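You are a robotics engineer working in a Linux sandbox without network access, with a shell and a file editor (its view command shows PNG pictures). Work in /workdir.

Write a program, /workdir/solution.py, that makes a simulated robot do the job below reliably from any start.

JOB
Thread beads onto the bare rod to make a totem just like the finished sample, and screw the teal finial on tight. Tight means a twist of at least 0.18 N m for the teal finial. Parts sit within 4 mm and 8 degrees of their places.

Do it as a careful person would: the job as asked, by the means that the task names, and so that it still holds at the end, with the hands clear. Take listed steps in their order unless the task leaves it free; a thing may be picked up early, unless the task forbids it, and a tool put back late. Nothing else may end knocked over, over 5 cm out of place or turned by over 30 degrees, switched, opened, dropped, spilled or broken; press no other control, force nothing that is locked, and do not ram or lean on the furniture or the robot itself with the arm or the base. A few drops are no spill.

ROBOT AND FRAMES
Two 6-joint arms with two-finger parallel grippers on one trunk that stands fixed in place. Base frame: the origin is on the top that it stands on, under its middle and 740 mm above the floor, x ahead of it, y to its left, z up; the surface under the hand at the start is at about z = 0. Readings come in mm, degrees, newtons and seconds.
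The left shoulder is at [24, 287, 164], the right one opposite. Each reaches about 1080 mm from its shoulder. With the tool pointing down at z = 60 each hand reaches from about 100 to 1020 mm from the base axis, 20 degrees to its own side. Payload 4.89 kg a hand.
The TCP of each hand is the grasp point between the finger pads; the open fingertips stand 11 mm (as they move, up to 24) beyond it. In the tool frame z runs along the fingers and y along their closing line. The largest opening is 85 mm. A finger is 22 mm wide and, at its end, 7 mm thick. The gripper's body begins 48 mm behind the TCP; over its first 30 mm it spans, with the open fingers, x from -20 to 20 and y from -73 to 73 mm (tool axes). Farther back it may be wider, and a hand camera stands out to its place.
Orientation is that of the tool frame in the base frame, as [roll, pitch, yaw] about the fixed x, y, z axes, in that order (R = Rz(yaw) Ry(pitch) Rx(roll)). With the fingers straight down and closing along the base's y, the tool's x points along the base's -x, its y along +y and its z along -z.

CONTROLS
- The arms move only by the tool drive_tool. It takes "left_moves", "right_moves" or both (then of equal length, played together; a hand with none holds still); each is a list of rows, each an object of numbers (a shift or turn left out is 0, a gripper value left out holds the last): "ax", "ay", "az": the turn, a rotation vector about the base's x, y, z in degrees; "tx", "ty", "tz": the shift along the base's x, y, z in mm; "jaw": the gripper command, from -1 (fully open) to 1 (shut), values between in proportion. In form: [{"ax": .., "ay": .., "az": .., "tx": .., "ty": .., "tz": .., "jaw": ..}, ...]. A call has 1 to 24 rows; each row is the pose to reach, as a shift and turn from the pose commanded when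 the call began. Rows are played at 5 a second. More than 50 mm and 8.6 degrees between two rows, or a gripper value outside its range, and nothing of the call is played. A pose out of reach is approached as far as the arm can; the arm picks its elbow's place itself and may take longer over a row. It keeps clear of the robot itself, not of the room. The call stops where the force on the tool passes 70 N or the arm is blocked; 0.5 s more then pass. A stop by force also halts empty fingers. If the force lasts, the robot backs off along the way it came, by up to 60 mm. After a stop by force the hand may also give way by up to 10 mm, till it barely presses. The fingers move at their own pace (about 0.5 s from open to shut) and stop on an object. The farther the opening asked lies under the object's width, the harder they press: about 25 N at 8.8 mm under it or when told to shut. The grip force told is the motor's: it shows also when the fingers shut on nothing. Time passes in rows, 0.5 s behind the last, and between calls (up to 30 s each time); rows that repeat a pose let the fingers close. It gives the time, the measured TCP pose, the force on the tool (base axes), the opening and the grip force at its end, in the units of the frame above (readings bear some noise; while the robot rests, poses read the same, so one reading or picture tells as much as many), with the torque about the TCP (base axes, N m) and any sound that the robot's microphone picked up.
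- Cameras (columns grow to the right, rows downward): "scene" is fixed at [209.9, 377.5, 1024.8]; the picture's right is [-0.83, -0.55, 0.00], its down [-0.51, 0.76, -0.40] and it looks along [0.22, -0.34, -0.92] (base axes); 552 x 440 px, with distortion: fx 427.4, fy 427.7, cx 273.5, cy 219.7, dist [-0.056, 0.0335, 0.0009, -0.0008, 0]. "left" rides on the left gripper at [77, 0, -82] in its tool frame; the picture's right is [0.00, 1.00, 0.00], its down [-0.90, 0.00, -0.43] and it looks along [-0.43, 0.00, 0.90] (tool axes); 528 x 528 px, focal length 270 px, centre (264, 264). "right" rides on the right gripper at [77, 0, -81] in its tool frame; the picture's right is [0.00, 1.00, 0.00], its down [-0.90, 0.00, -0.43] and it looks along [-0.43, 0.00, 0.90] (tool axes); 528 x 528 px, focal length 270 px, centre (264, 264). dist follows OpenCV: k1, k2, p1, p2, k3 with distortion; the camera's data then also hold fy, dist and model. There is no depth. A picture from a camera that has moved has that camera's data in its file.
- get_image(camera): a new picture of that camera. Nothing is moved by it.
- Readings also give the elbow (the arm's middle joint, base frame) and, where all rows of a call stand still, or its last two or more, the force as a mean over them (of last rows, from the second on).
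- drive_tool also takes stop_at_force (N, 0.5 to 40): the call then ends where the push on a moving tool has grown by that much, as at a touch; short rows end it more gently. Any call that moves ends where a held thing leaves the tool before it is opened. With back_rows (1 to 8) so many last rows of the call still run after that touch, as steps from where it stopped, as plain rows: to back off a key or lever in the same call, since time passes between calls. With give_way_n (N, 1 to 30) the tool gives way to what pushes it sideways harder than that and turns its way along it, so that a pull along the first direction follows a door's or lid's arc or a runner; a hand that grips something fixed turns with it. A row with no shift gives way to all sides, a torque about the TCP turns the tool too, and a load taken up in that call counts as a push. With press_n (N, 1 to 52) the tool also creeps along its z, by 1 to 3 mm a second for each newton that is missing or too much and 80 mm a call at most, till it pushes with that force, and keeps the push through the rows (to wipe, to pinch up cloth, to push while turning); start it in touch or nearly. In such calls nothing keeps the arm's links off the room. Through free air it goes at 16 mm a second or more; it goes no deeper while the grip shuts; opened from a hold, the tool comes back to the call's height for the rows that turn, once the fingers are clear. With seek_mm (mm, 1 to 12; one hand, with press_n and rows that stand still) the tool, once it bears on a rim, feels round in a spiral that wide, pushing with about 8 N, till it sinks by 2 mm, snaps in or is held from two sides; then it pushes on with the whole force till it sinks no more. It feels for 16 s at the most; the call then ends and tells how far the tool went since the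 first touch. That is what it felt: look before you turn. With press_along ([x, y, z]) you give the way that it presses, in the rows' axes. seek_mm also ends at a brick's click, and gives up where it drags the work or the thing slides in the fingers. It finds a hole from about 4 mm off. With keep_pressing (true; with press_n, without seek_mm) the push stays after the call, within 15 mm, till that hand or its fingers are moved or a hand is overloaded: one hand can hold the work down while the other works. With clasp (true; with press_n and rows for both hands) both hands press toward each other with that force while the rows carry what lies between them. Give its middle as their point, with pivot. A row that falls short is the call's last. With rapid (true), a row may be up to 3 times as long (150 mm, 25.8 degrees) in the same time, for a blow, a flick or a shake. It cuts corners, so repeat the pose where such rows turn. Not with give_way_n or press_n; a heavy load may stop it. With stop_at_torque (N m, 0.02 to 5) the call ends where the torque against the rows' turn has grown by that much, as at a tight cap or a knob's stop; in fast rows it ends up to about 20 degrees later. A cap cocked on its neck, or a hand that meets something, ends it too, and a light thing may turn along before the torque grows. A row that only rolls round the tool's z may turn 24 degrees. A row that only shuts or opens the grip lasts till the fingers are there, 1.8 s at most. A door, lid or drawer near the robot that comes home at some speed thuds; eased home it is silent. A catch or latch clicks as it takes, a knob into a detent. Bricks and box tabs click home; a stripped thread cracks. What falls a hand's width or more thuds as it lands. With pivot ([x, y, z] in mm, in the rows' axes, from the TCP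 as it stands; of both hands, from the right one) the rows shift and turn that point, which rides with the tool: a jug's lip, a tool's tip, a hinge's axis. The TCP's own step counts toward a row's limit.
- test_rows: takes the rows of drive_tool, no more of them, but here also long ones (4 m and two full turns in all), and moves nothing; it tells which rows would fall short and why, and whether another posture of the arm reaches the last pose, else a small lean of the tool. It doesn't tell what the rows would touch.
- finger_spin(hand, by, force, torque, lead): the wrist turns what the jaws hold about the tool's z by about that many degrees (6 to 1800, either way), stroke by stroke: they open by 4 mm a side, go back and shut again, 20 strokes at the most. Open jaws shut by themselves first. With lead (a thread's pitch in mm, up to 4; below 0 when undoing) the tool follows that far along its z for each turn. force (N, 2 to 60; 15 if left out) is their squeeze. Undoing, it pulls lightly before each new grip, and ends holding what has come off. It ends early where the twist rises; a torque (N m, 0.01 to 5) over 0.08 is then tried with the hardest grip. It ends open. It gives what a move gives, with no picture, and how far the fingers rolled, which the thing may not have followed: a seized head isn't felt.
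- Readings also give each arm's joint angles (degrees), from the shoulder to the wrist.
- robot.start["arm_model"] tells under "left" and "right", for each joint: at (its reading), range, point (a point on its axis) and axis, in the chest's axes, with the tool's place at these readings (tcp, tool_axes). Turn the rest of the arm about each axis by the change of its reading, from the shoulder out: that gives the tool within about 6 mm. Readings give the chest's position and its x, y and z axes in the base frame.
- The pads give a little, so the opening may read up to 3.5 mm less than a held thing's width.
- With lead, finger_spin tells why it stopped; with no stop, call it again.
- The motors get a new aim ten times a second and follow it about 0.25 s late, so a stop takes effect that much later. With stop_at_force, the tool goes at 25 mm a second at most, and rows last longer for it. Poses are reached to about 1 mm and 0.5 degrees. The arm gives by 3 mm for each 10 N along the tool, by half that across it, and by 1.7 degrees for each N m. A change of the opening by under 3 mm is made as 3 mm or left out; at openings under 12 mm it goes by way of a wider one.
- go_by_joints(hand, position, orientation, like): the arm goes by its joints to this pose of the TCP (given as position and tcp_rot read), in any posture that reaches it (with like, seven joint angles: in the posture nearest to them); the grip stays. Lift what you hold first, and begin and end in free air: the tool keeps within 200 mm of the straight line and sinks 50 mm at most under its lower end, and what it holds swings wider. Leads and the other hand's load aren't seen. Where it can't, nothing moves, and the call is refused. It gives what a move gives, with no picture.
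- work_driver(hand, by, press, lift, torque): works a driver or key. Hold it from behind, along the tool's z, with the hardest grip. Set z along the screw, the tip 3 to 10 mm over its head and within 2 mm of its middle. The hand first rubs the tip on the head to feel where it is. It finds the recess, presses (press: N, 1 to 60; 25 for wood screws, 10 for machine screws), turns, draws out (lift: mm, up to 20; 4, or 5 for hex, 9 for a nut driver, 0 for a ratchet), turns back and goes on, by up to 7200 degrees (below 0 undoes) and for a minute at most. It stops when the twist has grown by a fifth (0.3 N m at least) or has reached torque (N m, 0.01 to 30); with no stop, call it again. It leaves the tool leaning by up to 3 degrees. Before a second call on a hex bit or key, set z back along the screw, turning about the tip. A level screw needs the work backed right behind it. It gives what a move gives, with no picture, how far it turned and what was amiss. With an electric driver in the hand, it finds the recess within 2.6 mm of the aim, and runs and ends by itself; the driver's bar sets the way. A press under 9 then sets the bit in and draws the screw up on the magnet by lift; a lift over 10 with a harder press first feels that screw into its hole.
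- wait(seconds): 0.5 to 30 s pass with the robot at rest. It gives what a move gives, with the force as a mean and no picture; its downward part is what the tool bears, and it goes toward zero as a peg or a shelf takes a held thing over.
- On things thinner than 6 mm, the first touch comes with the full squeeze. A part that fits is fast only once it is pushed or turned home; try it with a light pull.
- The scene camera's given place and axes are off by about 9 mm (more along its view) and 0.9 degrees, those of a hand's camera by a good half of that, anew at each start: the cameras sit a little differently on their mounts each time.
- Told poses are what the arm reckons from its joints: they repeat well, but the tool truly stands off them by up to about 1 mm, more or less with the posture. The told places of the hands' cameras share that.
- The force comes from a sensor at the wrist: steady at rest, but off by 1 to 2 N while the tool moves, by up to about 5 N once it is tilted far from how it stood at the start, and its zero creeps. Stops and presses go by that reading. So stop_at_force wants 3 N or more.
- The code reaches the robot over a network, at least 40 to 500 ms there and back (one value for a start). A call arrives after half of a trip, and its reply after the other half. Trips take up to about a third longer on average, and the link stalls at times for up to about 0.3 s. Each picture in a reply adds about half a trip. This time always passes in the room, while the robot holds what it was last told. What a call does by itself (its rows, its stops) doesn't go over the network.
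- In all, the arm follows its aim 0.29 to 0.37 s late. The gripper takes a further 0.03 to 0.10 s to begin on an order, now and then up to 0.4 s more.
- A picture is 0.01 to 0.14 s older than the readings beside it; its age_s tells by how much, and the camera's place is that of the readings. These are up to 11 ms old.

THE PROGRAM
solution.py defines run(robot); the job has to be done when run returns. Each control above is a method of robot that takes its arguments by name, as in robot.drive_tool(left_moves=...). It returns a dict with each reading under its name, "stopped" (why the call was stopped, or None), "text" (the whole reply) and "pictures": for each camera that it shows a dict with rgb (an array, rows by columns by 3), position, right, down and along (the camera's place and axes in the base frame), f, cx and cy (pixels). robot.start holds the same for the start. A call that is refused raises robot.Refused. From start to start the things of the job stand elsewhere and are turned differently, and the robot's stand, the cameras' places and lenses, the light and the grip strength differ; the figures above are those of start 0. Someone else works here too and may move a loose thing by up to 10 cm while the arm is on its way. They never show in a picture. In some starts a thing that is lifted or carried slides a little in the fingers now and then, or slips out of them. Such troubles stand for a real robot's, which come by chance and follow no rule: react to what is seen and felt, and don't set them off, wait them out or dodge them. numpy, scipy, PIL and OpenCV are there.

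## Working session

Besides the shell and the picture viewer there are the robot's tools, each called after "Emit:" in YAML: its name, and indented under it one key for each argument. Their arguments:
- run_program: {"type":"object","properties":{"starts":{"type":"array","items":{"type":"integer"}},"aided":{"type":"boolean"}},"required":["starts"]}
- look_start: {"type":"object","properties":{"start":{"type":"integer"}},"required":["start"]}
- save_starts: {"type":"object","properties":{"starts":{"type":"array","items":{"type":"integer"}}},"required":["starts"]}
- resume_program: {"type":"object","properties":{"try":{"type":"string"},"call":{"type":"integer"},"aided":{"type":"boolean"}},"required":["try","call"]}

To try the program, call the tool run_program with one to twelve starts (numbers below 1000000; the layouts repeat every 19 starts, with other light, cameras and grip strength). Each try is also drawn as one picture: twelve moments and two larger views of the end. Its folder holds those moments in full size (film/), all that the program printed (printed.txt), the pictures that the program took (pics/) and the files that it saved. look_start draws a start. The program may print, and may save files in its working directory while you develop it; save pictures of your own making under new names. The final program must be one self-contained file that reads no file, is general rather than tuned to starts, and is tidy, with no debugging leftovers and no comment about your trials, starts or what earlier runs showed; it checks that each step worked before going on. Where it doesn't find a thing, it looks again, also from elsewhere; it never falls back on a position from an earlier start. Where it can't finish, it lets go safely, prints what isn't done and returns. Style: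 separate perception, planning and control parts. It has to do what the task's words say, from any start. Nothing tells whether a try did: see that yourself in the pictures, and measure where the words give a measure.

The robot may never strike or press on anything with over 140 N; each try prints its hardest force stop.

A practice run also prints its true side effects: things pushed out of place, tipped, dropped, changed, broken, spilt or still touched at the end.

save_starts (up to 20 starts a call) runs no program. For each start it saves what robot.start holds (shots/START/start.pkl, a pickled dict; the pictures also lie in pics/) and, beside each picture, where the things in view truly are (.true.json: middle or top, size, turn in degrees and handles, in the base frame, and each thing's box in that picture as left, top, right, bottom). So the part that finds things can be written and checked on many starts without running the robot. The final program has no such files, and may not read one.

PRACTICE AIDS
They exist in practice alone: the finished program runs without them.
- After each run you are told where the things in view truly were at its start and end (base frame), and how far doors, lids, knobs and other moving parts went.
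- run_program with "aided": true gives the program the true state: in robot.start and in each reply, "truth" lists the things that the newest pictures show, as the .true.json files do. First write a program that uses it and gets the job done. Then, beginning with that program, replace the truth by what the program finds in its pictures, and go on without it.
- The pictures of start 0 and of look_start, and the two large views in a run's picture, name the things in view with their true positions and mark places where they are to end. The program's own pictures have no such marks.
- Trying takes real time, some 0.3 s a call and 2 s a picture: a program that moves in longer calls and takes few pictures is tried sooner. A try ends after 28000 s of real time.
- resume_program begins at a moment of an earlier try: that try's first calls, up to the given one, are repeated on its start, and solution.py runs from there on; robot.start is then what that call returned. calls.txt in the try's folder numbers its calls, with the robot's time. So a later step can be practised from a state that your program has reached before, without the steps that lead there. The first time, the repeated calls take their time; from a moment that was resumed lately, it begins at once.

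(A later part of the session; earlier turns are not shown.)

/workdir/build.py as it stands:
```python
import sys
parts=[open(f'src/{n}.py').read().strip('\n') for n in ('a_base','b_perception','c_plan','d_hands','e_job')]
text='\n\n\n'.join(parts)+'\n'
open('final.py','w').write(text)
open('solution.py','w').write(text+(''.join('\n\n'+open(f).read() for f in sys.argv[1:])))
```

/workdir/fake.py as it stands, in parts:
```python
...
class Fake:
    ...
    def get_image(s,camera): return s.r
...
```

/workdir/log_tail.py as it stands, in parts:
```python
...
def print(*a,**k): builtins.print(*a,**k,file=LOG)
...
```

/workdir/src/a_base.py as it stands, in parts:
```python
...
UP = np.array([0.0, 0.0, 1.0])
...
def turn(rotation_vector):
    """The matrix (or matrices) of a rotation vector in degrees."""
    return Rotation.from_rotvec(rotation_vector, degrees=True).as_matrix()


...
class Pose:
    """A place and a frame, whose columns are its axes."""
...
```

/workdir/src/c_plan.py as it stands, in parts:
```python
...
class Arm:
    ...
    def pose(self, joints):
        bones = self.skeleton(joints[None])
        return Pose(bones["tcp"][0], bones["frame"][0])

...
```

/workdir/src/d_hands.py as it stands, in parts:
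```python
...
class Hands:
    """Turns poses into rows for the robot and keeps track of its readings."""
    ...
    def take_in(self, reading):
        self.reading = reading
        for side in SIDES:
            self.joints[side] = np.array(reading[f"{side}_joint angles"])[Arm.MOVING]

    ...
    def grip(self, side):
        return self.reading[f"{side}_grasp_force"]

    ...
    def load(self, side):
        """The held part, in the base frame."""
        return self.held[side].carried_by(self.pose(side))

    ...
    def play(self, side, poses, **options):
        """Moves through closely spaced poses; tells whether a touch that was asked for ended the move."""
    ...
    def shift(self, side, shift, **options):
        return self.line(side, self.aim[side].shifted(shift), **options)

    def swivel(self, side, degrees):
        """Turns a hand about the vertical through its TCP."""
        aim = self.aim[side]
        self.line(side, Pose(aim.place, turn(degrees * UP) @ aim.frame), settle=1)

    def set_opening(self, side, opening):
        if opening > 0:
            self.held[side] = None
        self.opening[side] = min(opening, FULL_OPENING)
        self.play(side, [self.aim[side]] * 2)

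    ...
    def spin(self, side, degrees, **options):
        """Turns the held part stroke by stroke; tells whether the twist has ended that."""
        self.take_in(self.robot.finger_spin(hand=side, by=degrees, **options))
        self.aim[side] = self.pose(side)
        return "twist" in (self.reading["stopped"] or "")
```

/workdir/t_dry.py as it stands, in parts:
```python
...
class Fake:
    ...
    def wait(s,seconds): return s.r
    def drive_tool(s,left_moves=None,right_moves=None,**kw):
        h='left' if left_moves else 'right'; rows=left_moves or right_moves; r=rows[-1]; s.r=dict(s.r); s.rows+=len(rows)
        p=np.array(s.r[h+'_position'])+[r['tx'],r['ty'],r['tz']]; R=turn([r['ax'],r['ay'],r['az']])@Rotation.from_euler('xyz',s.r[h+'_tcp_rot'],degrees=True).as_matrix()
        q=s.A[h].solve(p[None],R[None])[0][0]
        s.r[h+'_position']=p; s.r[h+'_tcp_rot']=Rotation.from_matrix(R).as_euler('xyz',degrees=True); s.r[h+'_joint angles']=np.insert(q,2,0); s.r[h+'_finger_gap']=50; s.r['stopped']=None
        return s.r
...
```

```bash
cd /workdir && cat > t21.py <<'E'
import pickle,sys,numpy as np
def show(run,lo,hi,text=False):
    tr=pickle.load(open(f'runs/{run}/trace.pkl','rb'))
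    for n,name,kw,r,tag in tr:
        if lo<=n<=hi:
            s='left' if kw.get('hand')=='left' or 'left_moves' in kw else 'right' if kw.get('hand') or 'right_moves' in kw else None
            if s: side=s
            if name=='wait' and not text: continue
            print(n,name,r[side+'_position'],r[side+'_tcp_rot'],'F',r[side+'_ft_force'],'T',r[side+'_wrist_torque'],r[side+'_finger_gap'],r[side+'_grasp_force'])
            if name=='finger_spin': print('   ',[l for l in r['text'].split('\n') if not l.startswith(('left_','right_','chest','time'))])
if __name__=='__main__':
    show(sys.argv[1],int(sys.argv[2]),int(sys.argv[3]))
E
python t21.py 016_start41 345 440; grep -n finger_spin runs/015_start21/log.txt
```

```text
345 drive_tool [321.7, 3.3, 321.2] [-179.7, 0.5, 100.1] F [-0.1, 0.7, -0.8] T [-0.12, -0.01, 0.05] 32.5 22.9
346 drive_tool [321.6, 3.3, 318.8] [-179.7, 0.5, 100.1] F [-0.1, 0.6, 0.3] T [-0.14, -0.02, 0.03] 32.9 22.7
348 finger_spin [321.7, 2.6, 315.6] [-179.2, 0.7, 100.0] F [-0.4, 0.9, -0.8] T [-0.13, -0.06, 0.02] 48.4 0.2
    ['fingers rolled: 720.0', 'strokes: 6']
349 finger_spin [322.0, 2.8, 312.6] [-178.7, 0.6, 100.3] F [0.0, 0.5, -0.6] T [-0.1, 0.01, 0.01] 48.0 0.0
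    ['fingers rolled: 720.0', 'strokes: 6']
350 finger_spin [322.0, 3.1, 309.5] [-178.5, 0.7, 100.6] F [-0.5, 0.7, -0.5] T [-0.11, -0.07, 0.01] 48.0 0.1
    ['fingers rolled: 720.0', 'strokes: 6']
351 finger_spin [322.1, 3.1, 309.7] [-179.1, 1.4, 71.2] F [-0.2, 0.5, -0.9] T [-0.08, 0.01, 0.01] 48.0 0.2
    ['fingers rolled: 16.0', 'strokes: 2', 'stopped: the twist at the wrist rose to the torque asked for']
352 drive_tool [322.1, 3.1, 309.9] [-179.2, 1.4, 71.2] F [-0.1, 0.6, -0.7] T [-0.1, -0.01, 0.01] 32.9 23.0
354 drive_tool [322.1, 3.1, 309.9] [-179.2, 1.4, 71.2] F [-0.1, 0.7, -0.7] T [-0.13, 0.0, 0.02] 45.3 0.0
355 drive_tool [321.8, 3.4, 309.2] [-179.1, 1.4, 138.8] F [-0.2, 0.6, -0.9] T [-0.11, -0.01, 0.03] 45.3 0.0
362 drive_tool [321.7, 3.2, 309.4] [-179.1, 1.4, 138.7] F [-3.3, -0.3, -0.6] T [-0.1, -0.01, 0.04] 32.5 23.4
363 drive_tool [321.7, 3.2, 309.4] [-179.1, 1.4, 134.3] F [-0.7, 0.6, -0.5] T [-0.12, -0.01, 0.27] 32.5 22.7
367 drive_tool [321.7, 3.2, 309.4] [-179.0, 1.3, 129.4] F [-0.4, 0.7, -0.4] T [-0.13, 0.0, 0.27] 32.5 22.6
371 drive_tool [321.8, 3.2, 309.4] [-179.0, 1.3, 124.3] F [-0.2, 0.5, -0.4] T [-0.09, 0.0, 0.32] 32.5 22.0
375 drive_tool [321.8, 3.2, 309.4] [-178.9, 1.3, 119.4] F [-0.5, 0.5, -0.6] T [-0.12, -0.03, 0.34] 32.5 22.9
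379 drive_tool [321.9, 3.2, 309.4] [-178.9, 1.3, 114.5] F [-0.4, 0.7, -0.3] T [-0.12, -0.04, 0.29] 32.5 23.1
383 drive_tool [321.9, 3.3, 309.3] [-179.0, 1.2, 109.3] F [-0.7, 0.8, -0.7] T [-0.11, -0.08, 0.31] 32.5 23.0
387 drive_tool [321.9, 3.4, 309.3] [-179.0, 1.2, 104.4] F [-0.4, 1.0, -0.3] T [-0.08, -0.03, 0.27] 32.5 23.0
391 drive_tool [321.9, 3.5, 309.3] [-179.0, 1.2, 99.3] F [-0.4, 1.1, -0.3] T [-0.04, -0.04, 0.32] 32.5 23.0
395 drive_tool [322.0, 3.6, 309.2] [-179.1, 1.2, 94.4] F [-0.2, 1.0, -0.6] T [-0.08, -0.07, 0.32] 32.5 22.7
399 drive_tool [322.1, 3.6, 309.2] [-179.1, 1.2, 89.5] F [-0.1, 0.8, -0.6] T [-0.12, -0.03, 0.26] 32.9 22.7
403 drive_tool [322.1, 3.6, 309.3] [-179.1, 1.2, 84.3] F [0.4, 1.1, -1.0] T [-0.09, 0.01, 0.16] 32.9 22.3
407 drive_tool [322.2, 3.6, 309.5] [-179.2, 1.2, 79.4] F [-0.3, 1.0, -0.6] T [-0.12, -0.05, 0.18] 32.9 22.8
411 drive_tool [322.1, 3.8, 309.9] [-179.2, 1.1, 74.0] F [0.2, 0.5, -0.7] T [-0.12, -0.03, 0.18] 32.5 22.4
415 drive_tool [322.1, 3.5, 310.1] [-179.0, 1.4, 69.0] F [-1.1, -0.1, -1.1] T [-0.06, -0.1, 0.19] 32.9 23.0
419 drive_tool [322.5, 4.0, 310.2] [-178.9, 1.3, 64.2] F [0.1, 1.7, -0.6] T [-0.09, -0.06, 0.27] 32.9 22.4
423 drive_tool [322.2, 3.0, 310.3] [-179.2, 1.2, 59.1] F [2.5, -0.5, -0.7] T [-0.1, -0.08, 0.32] 32.5 22.5
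427 drive_tool [322.4, 3.1, 310.3] [-178.9, 1.5, 54.1] F [-0.3, 0.5, -0.5] T [-0.13, -0.04, 0.15] 32.5 22.9
431 drive_tool [322.6, 3.2, 310.2] [-179.0, 1.4, 49.1] F [0.2, 1.0, -0.7] T [-0.11, -0.04, 0.29] 32.9 22.9
435 drive_tool [322.7, 3.2, 310.1] [-179.1, 1.4, 44.3] F [0.4, 0.9, -0.6] T [-0.12, -0.06, 0.22] 32.9 23.3
439 drive_tool [322.1, 2.7, 310.1] [-179.2, 1.3, 39.3] F [1.6, -0.4, -0.6] T [-0.15, -0.13, 0.18] 32.9 22.6
64:      [275 finger_spin] {'hand': 'right', 'by': 720, 'force': 20, 'torque': 0.25, 'lead': 1.25} None [] [374.4, 71.9, 317.2]
65:      [276 finger_spin] {'hand': 'right', 'by': 720, 'force': 20, 'torque': 0.25, 'lead': 1.25} None [] [374.3, 71.7, 314.5]
66:      [277 finger_spin] {'hand': 'right', 'by': 720, 'force': 20, 'torque': 0.25, 'lead': 1.25} None [] [373.7, 71.5, 311.2]
67:      [278 finger_spin] {'hand': 'right', 'by': 720, 'force': 20, 'torque': 0.25, 'lead': 1.25} the twist at the wrist rose to the torque asked for [] [374.6, 71.6, 311.4]
```

```bash
cd /workdir && cat > t22.py <<'E'
import pickle,sys,numpy as np
for run in sys.argv[1:]:
    tr=pickle.load(open(f'runs/{run}/trace.pkl','rb'))
    last=max(i for i,t in enumerate(tr) if t[1]=='finger_spin')
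    side=tr[last][2]['hand']; print(run,side,[l for l in tr[last][3]['text'].split('\n') if 'rolled' in l or 'strokes' in l])
    line=''
    k=0
    for n,name,kw,r,tag in tr[last+1:]:
        if tag[0]=='check_totem': break
        if name=='drive_tool':
            k+=1
            if k>26: break
            line+=' | %.0f'%r[side+'_tcp_rot'][2]
        line+=' %.0f'%(100*r[side+'_wrist_torque'][2])
    print(line, 'grip',max(t[3][side+'_grasp_force'] for t in tr[last+1:]))
E
python t22.py 016_start41 015_start21 015_start27 015_start29 016_start39 016_start49 016_start52 016_start56 015_start26; grep -h -i "finial\|turn" runs/016_start41/printed.txt runs/015_start21/printed.txt | head
```

```text
016_start41 left ['fingers rolled: 16.0', 'strokes: 2']
 | 71 1 | 71 2 | 139 3 2 3 3 2 2 2 | 139 4 | 134 27 17 13 11 | 129 27 17 13 11 | 124 32 19 15 13 | 119 34 22 15 12 | 114 29 20 14 12 | 109 31 19 14 12 | 104 27 18 12 11 | 99 32 19 13 11 | 94 32 19 14 11 | 90 26 18 13 12 | 84 16 11 8 7 | 79 18 20 16 13 | 74 18 11 6 6 | 69 19 13 10 7 | 64 27 18 12 9 | 59 32 22 15 14 | 54 15 12 11 8 | 49 29 18 14 11 | 44 22 12 9 9 | 39 18 12 5 3 | 34 14 9 4 2 | 29 20 15 10 7 grip 23.6
015_start21 right ['fingers rolled: 35.0', 'strokes: 2']
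 | -161 2 | -161 1 | -136 1 1 1 2 2 1 1 | -136 1 | -141 28 18 15 11 | -146 27 18 14 11 | -151 23 16 12 8 | -156 21 15 10 8 | -160 28 19 13 10 | -166 28 18 13 9 | -171 31 21 15 9 | -176 30 18 14 8 | 179 30 19 14 11 | 174 33 23 15 11 | 169 30 21 14 9 | 164 31 22 14 10 | 159 33 21 16 11 | 154 35 27 18 14 | 149 38 27 18 14 | 145 38 26 18 15 | 140 38 26 20 15 | 134 38 26 19 14 | 129 36 25 18 15 | 124 37 25 18 14 | 120 32 22 18 14 | 114 22 15 11 8 grip 23.6
015_start27 right ['fingers rolled: 26.0', 'strokes: 2']
 | -166 1 | -166 0 | -139 -2 -2 -2 -1 -1 -2 -2 | -139 -1 | -143 22 14 7 3 | -148 26 15 12 9 | -153 25 20 14 8 | -158 29 17 12 10 | -163 27 17 10 9 | -168 28 16 10 9 | -173 29 16 10 8 | -178 30 18 12 9 | 177 31 19 13 10 | 172 33 20 15 12 | 167 31 17 13 10 | 162 35 21 13 12 | 157 42 24 16 12 | 152 36 23 13 11 | 147 45 39 35 31 | 146 -1 | 146 -3 grip 25.5
015_start29 right ['fingers rolled: 16.0', 'strokes: 2']
 | 152 1 | 152 0 | -161 1 1 1 1 1 1 0 | -161 1 | -166 13 9 9 7 | -170 22 16 10 8 | -176 23 14 12 7 | 180 24 15 12 7 | 174 26 17 12 8 | 170 26 17 13 10 | 164 23 13 9 7 | 160 29 20 14 10 | 154 32 20 15 10 | 150 31 19 14 10 | 145 32 20 16 12 | 140 34 23 19 12 | 135 34 21 16 12 | 130 38 25 19 13 | 124 25 19 14 12 | 120 48 45 43 41 | 119 0 | 119 -1 grip 29.4
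016_start39 right ['fingers rolled: 25.0', 'strokes: 2']
 | -67 0 | -67 0 | -138 0 0 0 1 1 0 0 | -138 0 | -143 27 14 11 9 | -148 26 16 12 9 | -153 26 13 11 8 | -158 28 12 10 8 | -163 29 15 11 9 | -168 29 18 15 10 | -173 29 18 13 9 | -178 33 19 11 10 | 177 30 19 15 9 | 172 36 20 14 12 | 167 37 22 15 13 | 162 35 22 15 10 | 157 42 24 15 10 | 152 37 21 16 13 | 148 49 42 38 35 | 147 0 | 147 -1 grip 33.4
016_start49 right ['fingers rolled: 31.0', 'strokes: 3']
 | -136 -3 | -136 -1 | -140 -3 -2 -2 -2 -3 -2 -2 | -140 -2 | -144 24 15 11 7 | -149 26 18 12 10 | -154 29 17 12 10 | -159 28 22 13 11 | -164 27 18 15 11 | -169 33 18 13 11 | -174 34 21 14 12 | -179 39 26 17 13 | 176 35 24 15 12 | 172 63 61 56 54 | 170 -2 | 170 -1 grip 35.2
016_start52 left ['fingers rolled: 31.0', 'strokes: 2']
 | 119 2 | 119 1 | 148 0 0 1 0 0 0 0 | 148 -1 | 143 27 17 12 10 | 138 25 16 13 11 | 133 27 17 13 11 | 129 30 20 14 12 | 124 29 20 13 12 | 119 28 19 14 13 | 114 32 22 14 12 | 108 32 21 17 13 | 104 35 21 16 12 | 99 34 21 16 13 | 94 30 18 13 6 | 88 20 15 13 12 | 83 17 13 11 10 | 79 37 23 17 14 | 74 37 23 18 15 | 69 40 25 16 14 | 64 47 39 35 30 | 63 2 | 63 2 grip 39.2
016_start56 right ['fingers rolled: 16.0', 'strokes: 2']
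 | 161 -1 | 161 0 | -126 -1 0 -1 -1 -1 -1 -1 | -126 0 | -130 23 23 14 12 | -135 21 14 11 7 | -140 25 15 10 9 | -145 25 18 13 9 | -150 26 18 13 11 | -155 29 18 12 10 | -160 29 17 13 11 | -165 30 18 13 10 | -170 33 20 15 12 | -175 35 23 17 14 | -180 33 22 16 12 | 175 35 23 18 13 | 170 29 21 14 11 | 166 61 57 53 50 | 165 0 | 165 -1 grip 41.5
015_start26 right ['fingers rolled: 37.0', 'strokes: 2']
 | -140 0 | -140 0 | -136 -1 0 0 0 -1 0 0 | -136 0 | -141 23 18 11 10 | -146 23 16 11 9 | -151 25 16 11 8 | -156 25 19 11 9 | -161 25 19 12 10 | -166 30 17 14 11 | -171 25 18 12 10 | -176 32 20 15 12 | 179 30 20 14 11 | 174 31 20 15 11 | 169 33 22 14 12 | 164 40 25 18 15 | 159 36 23 17 13 | 154 36 23 17 12 | 150 49 43 39 36 | 149 -1 | 149 -1 grip 34.5
.09 0.13 0.11 0.14 0.15 0.11 0.08 0.08 0.09 0.09 0.11 0.11 0.13 0.14 0.10 0.06 0.06 0.10 0.12 0.11 0.15 0.11 0.09 The finial took a twist of 0.16 N m.
Not done: the finial is not tight.
.13 0.16 0.28 0.34 0.30 0.20 0.21 0.01 0.01 0.25 0.20 0.16 0.22 0.33 0.30 0.33 0.24 0.20 0.17 0.20 0.26 0.33 0.35 The finial took a twist of 0.34 N m.
```

```bash
cd /workdir && for d in runs/00[6-9]* runs/010* runs/013* runs/014*; do echo "== $d"; tail -c 1500 $d/printed.txt; done 2>/dev/null | cut -c1-1500 | tail -c 9000
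```

```text
obot_link.py", line 75, in <module>
  File "solution.py", line 798, in run
    try: job(D)
         ~~~^^^
  File "solution.py", line 844, in job
    H.shift(h,HOVER*UP); D.shot(h,'lift',name=part.name)
    ~~~~~~~^^^^^^^^^^^^
  File "solution.py", line 734, in shift
    return self.line(side, self.aim[side].shifted(shift), **options)
           ~~~~~~~~~^^^^^^^^^^^^^^^^^^^^^^^^^^^^^^^^^^^^^^^^^^^^^^^^
  File "solution.py", line 731, in line
    return self.play(side, poses + [goal] * settle, **options)
           ~~~~~~~~~^^^^^^^^^^^^^^^^^^^^^^^^^^^^^^^^^^^^^^^^^^
  File "solution.py", line 717, in play
    raise Slipped(f"the {held.name} has left the {side} hand")
<run_path>.Slipped: the teal finial has left the right hand
== runs/008_start23
.0] 86.0 0 [365.0, 74.0, 155.0] -90.0
     None []
spin [364.8, 74.3, 314.8] [-179.7, 0.0, 80.3] F [ 0.2 -0.2  0.1] T [0.03, 0.01, 0.0] gap 47.9 t 508.2 | [365.0, 74.0, 311.0] 86.0 0 [365.0, 74.0, 155.0] -90.0
     None ['fingers rolled: 720.0', 'strokes: 5']
spin [364.8, 74.4, 312.6] [179.6, 0.0, 80.1] F [ 0.5 -0.1  0.7] T [0.01, 0.02, 0.01] gap 47.9 t 558.3 | [365.0, 74.0, 309.0] 85.0 0 [365.0, 74.0, 155.0] -90.0
     None ['fingers rolled: 720.0', 'strokes: 5']
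spin [365.1, 74.4, 310.5] [179.7, -0.1, 80.3] F [0.1 0.3 0.4] T [-0.03, 0.03, 0.0] gap 47.9 t 609.5 | [365.0, 74.0, 306.0] 84.0 0 [365.0, 74.0, 155.0] -90.0
     None ['fingers rolled: 720.0', 'strokes: 5']
spin [364.7, 73.6, 310.7] [-179.0, -0.2, -93.1] F [ 0.1 -0.4 -0.1] T [0.01, -0.03, -0.02] gap 47.5 t 634.2 | [365.0, 74.0, 306.0] 29.0 0 [365.0, 74.0, 155.0] -90.0
     the twist at the wrist rose to the torque asked for ['fingers rolled: 36.0', 'strokes: 2', 'stopped: the twist at the wrist rose to the torque asked for']
spin [364.6, 73.7, 311.0] [-179.1, -0.2, -103.9] F [ 0.4  0.  -0.2] T [-0.04, 0.03, -0.02] gap 49.0 t 646.8 | [365.0, 74.0, 306.0] 17.0 0 [365.0, 74.0, 155.0] -90.0
     the twist at the wrist rose to the torque asked for ['fingers rolled: 1.0', 'strokes: 2', 'stopped: the twist at the wrist rose to the torque asked for']
end [364.5, 73.7, 381.3] [-179.1, -0.2, -103.9] F [ 0.7  0.1 -0.2] T [-0.02, 0.1, -0.01] gap 60.8 t 649.2 | [365.0, 74.0, 306.0] 17.0 0 [365.0, 74.0, 155.0] -90.0
     None []
== runs/009_start23
shut 79.8 T [-0.04, 0.07, 0.01] 33.5 | [365.0, 74.0, 306.0] 82.0 0 [365.0, 74.0, 155.0] -90.0
t0 74.4 T [-0.02, 0.09, 0.14] 33.9 | [365.0, 74.0, 306.0] 77.0 0 [365.0, 74.0, 155.0] -90.0
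t1 68.1 T [-0.11, 0.05, 0.13] 33.4 | [365.0, 74.0, 306.0] 70.0 0 [365.0, 74.0, 155.0] -90.0
t2 62.3 T [-0.02, 0.06, 0.14] 33.6 | [365.0, 74.0, 306.0] 65.0 0 [365.0, 74.0, 155.0] -90.0
t3 56.2 T [-0.06, 0.09, 0.15] 34.0 | [365.0, 74.0, 306.0] 59.0 0 [365.0, 74.0, 155.0] -90.0
t4 50.4 T [-0.06, 0.08, 0.21] 34.0 | [365.0, 74.0, 306.0] 53.0 0 [365.0, 74.0, 155.0] -90.0
Traceback (most recent call last):
  File "solution.py", line 755, in run
    p=H.aim[h]; H.play(h,[Pose(p.place-0.02*UP,turn(-6*UP)@p.frame)]*3); rep('t%d'%i)
                ~~~~~~^^^^^^^^^^^^^^^^^^^^^^^^^^^^^^^^^^^^^^^^^^^^^^^^^
  File "solution.py", line 721, in play
    raise Trouble(f"the {side} hand fell short: {stopped or 'it did not reach the pose'}")
<run_path>.Trouble: the right hand fell short: it did not reach the pose
== runs/010_start23
 -90.0
t6 -151.6 T [-0.01, 0.07, 0.16] 33.6 | [365.0, 74.0, 306.0] 41.0 0 [365.0, 74.0, 155.0] -90.0
t7 -157.6 T [0.0, 0.0, 0.2] 34.0 | [365.0, 74.0, 306.0] 35.0 0 [365.0, 74.0, 155.0] -90.0
t8 -163.8 T [0.0, 0.06, 0.2] 33.6 | [365.0, 74.0, 306.0] 29.0 0 [365.0, 74.0, 155.0] -90.0
t9 -169.6 T [-0.05, 0.04, 0.19] 34.0 | [365.0, 74.0, 306.0] 23.0 0 [365.0, 74.0, 155.0] -90.0
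t10 -175.8 T [-0.06, 0.1, 0.18] 33.4 | [365.0, 74.0, 306.0] 17.0 0 [365.0, 74.0, 155.0] -90.0
t11 178.5 T [0.06, 0.05, 0.2] 34.5 | [365.0, 74.0, 306.0] 11.0 0 [365.0, 74.0, 155.0] -90.0
t12 172.5 T [0.05, 0.01, 0.2] 33.3 | [365.0, 74.0, 306.0] 5.0 0 [365.0, 74.0, 155.0] -90.0
t13 166.3 T [-0.07, 0.05, 0.27] 34.1 | [365.0, 74.0, 306.0] -1.0 0 [365.0, 74.0, 155.0] -90.0
t14 160.4 T [-0.04, 0.0, 0.26] 33.8 | [365.0, 74.0, 306.0] -7.0 0 [365.0, 74.0, 155.0] -90.0
t15 154.5 T [-0.04, 0.04, 0.24] 34.1 | [365.0, 74.0, 306.0] -13.0 0 [365.0, 74.0, 155.0] -90.0
t16 148.4 T [-0.04, 0.1, 0.27] 33.2 | [365.0, 74.0, 306.0] -19.0 0 [365.0, 74.0, 155.0] -90.0
t17 142.5 T [0.08, 0.06, 0.27] 33.8 | [365.0, 74.0, 306.0] -24.0 0 [365.0, 74.0, 155.0] -90.0
t18 136.8 T [0.0, 0.04, 0.4] 34.2 | [365.0, 74.0, 306.0] -28.0 0 [365.0, 74.0, 155.0] -90.0
t19 130.4 T [0.04, 0.05, 0.29] 33.6 | [365.0, 74.0, 306.0] -28.0 0 [365.0, 74.0, 155.0] -90.0
t20 124.5 T [-0.12, -0.02, 0.23] 33.5 | [365.0, 74.0, 306.0] -28.0 0 [365.0, 74.0, 155.0] -91.0
t21 118.2 T [-0.08, 0.08, 0.23] 33.6 | [365.0, 74.0, 306.0] -28.0 0 [365.0, 74.0, 155.0] -91.0
== runs/013_start19
[4.7, 2.7, -5.1] tilt 0
    lower -> 0.1 F [0.6, -0.2, 0.7]
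start hand -153 T 0.02 fin 118.0 z314.0 | call 49
      [50 finger_spin] {'hand': 'right', 'by': 900, 'force': 20, 'torque': 0.25, 'lead': 1.25} None [] [333.8, 23.1, 315.4]

a hand -136 T 0.03 fin -62.0 z310.0 |  hand -151 T 0.00 fin -77.0 z310.0 |  hand -166 T 0.00 fin -92.0 z310.0 |       [68 finger_spin] {'hand': 'right', 'by': 900, 'force': 20, 'torque': 0.25, 'lead': 1.25} None [] [334.0, 23.1, 312.8]
call 68

 hand -156 T 0.01 fin 67.0 z307.0 |  hand -176 T 0.01 fin 47.0 z307.0 |  hand 164 T -0.02 fin 27.0 z307.0 |  hand 144 T -0.00 fin 7.0 z307.0 |  hand 124 T -0.01 fin -13.0 z307.0 |  hand 104 T -0.00 fin -33.0 z307.0 |  hand 84 T 0.01 fin -53.0 z307.0 | 
 hand -157 T 0.02 fin -73.0 z307.0 |  hand -177 T 0.02 fin -93.0 z307.0 |  hand 163 T 0.01 fin -114.0 z307.0 |  hand 143 T 0.00 fin -133.0 z306.0 |  hand 123 T 0.00 fin -154.0 z306.0 |  hand 103 T 0.00 fin -174.0 z306.0 |  hand 83 T -0.02 fin 166.0 z306.0 | 
 hand -157 T -0.01 fin 147.0 z306.0 |  hand -177 T 0.17 fin 127.0 z306.0 |  hand 163 T 0.20 fin 118.0 z306.0 |  hand 144 T 0.45 fin 118.0 z306.0 |  hand 123 T 0.22 fin 118.0 z306.0 |  hand 104 T 0.33 fin 117.0 z306.0 |  hand 84 T 0.23 fin 117.0 z306.0 | 
 hand -156 T 0.24 fin 117.0 z306.0 |  hand -176 T 0.41 fin 117.0 z306.0 |  hand 163 T 0.20 fin 117.0 z306.0 |  hand 144 T 0.39 fin 117.0 z306.0 |  hand 123 T 0.08 fin 117.0 z306.0 |  hand 104 T 0.47 fin 116.0 z306.0 |  hand 83 T 0.18 fin 116.0 z306.0 | == runs/013_start23
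 tilt 0
    lower -> -0.0 F [-2.2, -1.3, 0.4]
start hand -153 T 0.00 fin 106.0 z314.0 | call 49
      [50 finger_spin] {'hand': 'right', 'by': 900, 'force': 20, 'torque': 0.25, 'lead': 1.25} None [] [364.6, 74.4, 316.0]

a hand -135 T -0.01 fin -75.0 z310.0 |  hand -150 T -0.02 fin -90.0 z310.0 |  hand -165 T -0.01 fin -104.0 z310.0 |       [68 finger_spin] {'hand': 'right', 'by': 900, 'force': 20, 'torque': 0.25, 'lead': 1.25} None [] [365.3, 74.6, 312.3]
call 68

 hand -155 T -0.02 fin 57.0 z307.0 |  hand -175 T -0.03 fin 37.0 z307.0 |  hand 165 T -0.02 fin 17.0 z307.0 |  hand 145 T -0.02 fin -3.0 z307.0 |  hand 125 T -0.00 fin -23.0 z307.0 |  hand 105 T -0.00 fin -43.0 z307.0 |  hand 85 T -0.02 fin -63.0 z307.0 | 
 hand -155 T -0.02 fin -83.0 z307.0 |  hand -175 T -0.02 fin -103.0 z307.0 |  hand 165 T -0.01 fin -123.0 z307.0 |  hand 145 T -0.01 fin -143.0 z306.0 |  hand 125 T -0.02 fin -163.0 z306.0 |  hand 105 T -0.00 fin 177.0 z306.0 |  hand 85 T -0.01 fin 157.0 z306.0 | 
 hand -155 T -0.01 fin 137.0 z306.0 |  hand -175 T 0.12 fin 117.0 z306.0 |  hand 166 T 0.33 fin 106.0 z306.0 |  hand 145 T 0.07 fin 106.0 z306.0 |  hand 126 T 0.27 fin 106.0 z306.0 |  hand 106 T 0.22 fin 106.0 z306.0 |  hand 86 T 0.15 fin 106.0 z306.0 | 
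 hand -154 T 0.34 fin 106.0 z306.0 |  hand -175 T 0.08 fin 106.0 z306.0 |  hand 166 T 0.34 fin 106.0 z306.0 |  hand 145 T 0.06 fin 106.0 z306.0 |  hand 126 T 0.21 fin 105.0 z306.0 |  hand 106 T 0.23 fin 105.0 z306.0 |  hand 85 T 0.19 fin 105.0 z306.0 | == runs/014_start23
[ 44.8  10.4  83.8  93.7  89.6 -30.4] [365.   74.5 310.6]
-105/84:0.00,32.4 -120/69:0.09,32.4 -134/54:0.08,32.4 -150/39:0.11,32.4 -164/24:0.10,32.4 -179/9:0.10,32.4 178/6:0.12,32.4 175/3:0.15,32.4 172/0:0.13,32.4 169/-3:0.12,32.4 166/-6:0.19,32.4 163/-9:0.16,32.4 160/-12:0.19,32.4 157/-15:0.20,32.4 154/-18:0.15,32.4 151/-21:0.16,32.4 148/-24:0.18,32.4 145/-27:0.17,32.4 142/-28:0.49,32.4 139/-28:0.40,32.8 136/-29:0.35,32.8 133/-29:0.28,32.8 130/-29:0.26,32.8 127/-29:0.23,32.8 124/-29:0.17,32.4 120/-29:0.18,32.4 118/-29:0.14,32.4 115/-29:0.33,32.8 112/-29:0.39,32.1 109/-29:0.43,32.4 106/-29:0.42,32.4 103/-29:0.39,32.8 100/-30:0.39,32.8 97/-30:0.33,32.8 94/-30:0.28,32.8 91/-30:0.23,32.8 88/-30:0.19,32.4 85/-30:0.19,32.4 82/-30:0.11,32.0 79/-30:0.22,32.8 76/-30:0.35,32.4 73/-30:0.43,32.4 70/-30:0.44,32.4 67/-30:0.43,32.4 64/-31:0.38,32.8 61/-31:0.34,32.8 60/-31:-0.01,44.6 
```

```bash
cd /workdir && cat > fin_tail5.py <<'E'
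def run(robot):
    H=Hands(robot); h='left'; H.opening[h]=45
    def truth():
        r=robot.get_image(camera=h); T={t['name']:t for t in r['truth']}
        return '[fin %.0f foot %s]'%(T['teal finial']['yaw'],T.get('totem foot',{}).get('yaw'))
    def now(): return '%.1f:%.0f'%(H.reading[h+'_tcp_rot'][2],100*H.reading[h+'_wrist_torque'][2])
    def slow(deg,rows):
        p=H.aim[h]; H.play(h,[Pose(p.place,turn(-deg*(i+1)/rows*UP)@p.frame) for i in range(rows)]); print(now(),end=' ')
        for l in H.reading['text'].split('\n'):
            if l.startswith('heard'): print(l)
    H.set_opening(h,45); H.swivel(h,67.0); print(H.joints[h],H.aim[h].place,now(),truth())
    H.set_opening(h,0); print('grip',H.grip(h))
    for deg,n in PLAN:
        print('\nspeed %.2f deg/s'%(deg/4.8),end=' ')
        for _ in range(n): slow(deg,24)
        print('hold',[round(100*robot.wait(seconds=0.5)[h+'_wrist_torque'][2]) for _ in range(3)],truth(),'t',H.reading['time_s'],end='')
    H.set_opening(h,45); print(now(),truth())
PLAN=[(10,2),(5,3),(2.5,4),(1.2,5),(2.5,4),(1.2,8),(2.5,4),(1.2,8),(1.2,8),(1.2,8)]
E
python build.py fin_tail5.py
```

```text
(no output)
```

Emit:
resume_program:
  try: "016_start41"
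  call: 351
  aided: true

```text
start 41: the program ran to its end; ended at 1361 s after 100 calls; force stops 0; side effects: none; picture: runs/017_start41/film.png
truly, at the start (base frame, mm): totem foot middle [321.0, 3.0, 155.0], turned -8.0 degrees; blue disc bead middle [465.0, 209.0, 20.0], turned 87.0 degrees; white ring bead middle [493.0, 139.0, 19.0], turned -96.0 degrees; red drum bead middle [224.0, 115.0, 24.0], turned -4.0 degrees; green cone bead middle [225.0, -304.0, 24.0], turned -74.0 degrees; yellow ball bead middle [454.0, 445.0, 14.0], turned 99.0 degrees; white disc bead middle [359.0, -138.0, 20.0], turned -31.0 degrees; black ring bead middle [476.0, 51.0, 19.0], turned -49.0 degrees; green drum bead middle [449.0, -174.0, 24.0], turned -69.0 degrees; orange cone bead middle [371.0, 234.0, 24.0], turned -89.0 degrees; blue ball bead middle [200.0, -112.0, 14.0], turned 20.0 degrees; yellow disc bead middle [373.0, 144.0, 20.0], turned -89.0 degrees; red ring bead middle [327.0, -304.0, 19.0], turned 164.0 degrees; teal finial middle [498.0, -33.0, 26.0], turned 26.0 degrees; finished sample totem middle [647.0, -142.0, 177.0], turned -80.0 degrees; blue drum bead middle [281.0, -198.0, 24.0], turned -89.0 degrees
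truly, at the end (base frame, mm): totem foot middle [320.0, 2.0, 155.0], turned -13.0 degrees; blue disc bead middle [319.0, 1.0, 51.0], turned 57.0 degrees; white ring bead middle [320.0, 2.0, 66.0], turned -31.0 degrees; red drum bead middle [320.0, 1.0, 85.0], turned 4.0 degrees; green cone bead middle [320.0, 3.0, 109.0], turned -168.0 degrees; yellow ball bead middle [320.0, 1.0, 135.0], turned 171.0 degrees; white disc bead middle [320.0, 2.0, 156.0], turned -40.0 degrees; black ring bead middle [320.0, 2.0, 170.0], turned -77.0 degrees; orange cone bead middle [319.0, 1.0, 213.0], turned -128.0 degrees; yellow disc bead middle [320.0, 2.0, 261.0], turned -120.0 degrees; red ring bead middle [319.0, 1.0, 275.0], turned -46.0 degrees; teal finial middle [320.0, 2.0, 306.0], turned 157.0 degrees; bead board middle [375.0, 19.0, 6.0], turned -89.0 degrees; blue drum bead middle [280.0, -198.0, 24.0], turned -89.0 degrees; green ball bead middle [271.0, 232.0, 26.0], turned -89.0 degrees; finished sample totem middle [647.0, -142.0, 177.0], turned -80.0 degrees
[41.6 -3.2 98.9 97.1 89.1 -0.1] [321.9   3.  310. ] 138.3:-2 [fin -145 foot -8.0]
grip 22.7

speed 2.08 deg/s 128.7:28 118.8:30 hold [19, 14, 12] [fin -163 foot -8.0] t 1011.8
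speed 1.04 deg/s 113.9:26 108.9:26 103.7:34 hold [22, 16, 14] [fin -176 foot -9.0] t 1033.5
speed 0.52 deg/s 101.0:20 98.6:28 96.4:23 93.8:24 hold [16, 13, 12] [fin 180 foot -9.0] t 1061.0
speed 0.25 deg/s 92.5:20 91.3:17 90.1:14 88.7:24 87.4:23 hold [15, 9, 8] [fin 177 foot -10.0] t 1094.3
speed 0.52 deg/s 85.2:22 82.4:20 80.1:17 77.3:17 hold [12, 8, 5] [fin 175 foot -10.0] t 1121.8
speed 0.25 deg/s 76.3:6 75.1:19 73.8:14 72.8:16 71.6:14 70.3:12 69.2:13 68.2:16 hold [19, 13, 10] [fin 174 foot -10.0] t 1172.5
speed 0.52 deg/s 65.6:20 63.2:22 60.6:24 58.1:27 hold [19, 15, 14] [fin 171 foot -11.0] t 1200.0
speed 0.25 deg/s 57.1:22 55.8:26 54.6:21 53.4:16 52.1:26 50.9:19 49.6:24 48.2:30 hold [16, 14, 13] [fin 165 foot -12.0] t 1250.9
speed 0.25 deg/s 47.1:20 46.0:24 44.8:19 43.8:16 42.6:16 41.3:16 40.3:14 38.7:24 hold [19, 13, 10] [fin 161 foot -12.0] t 1301.6
speed 0.25 deg/s 37.7:24 36.5:24 35.1:18 34.1:17 32.8:23 31.6:17 30.4:20 29.4:16 hold [15, 10, 7] [fin 157 foot -13.0] t 1353.228.9:3 [fin 157 foot -13.0]
```

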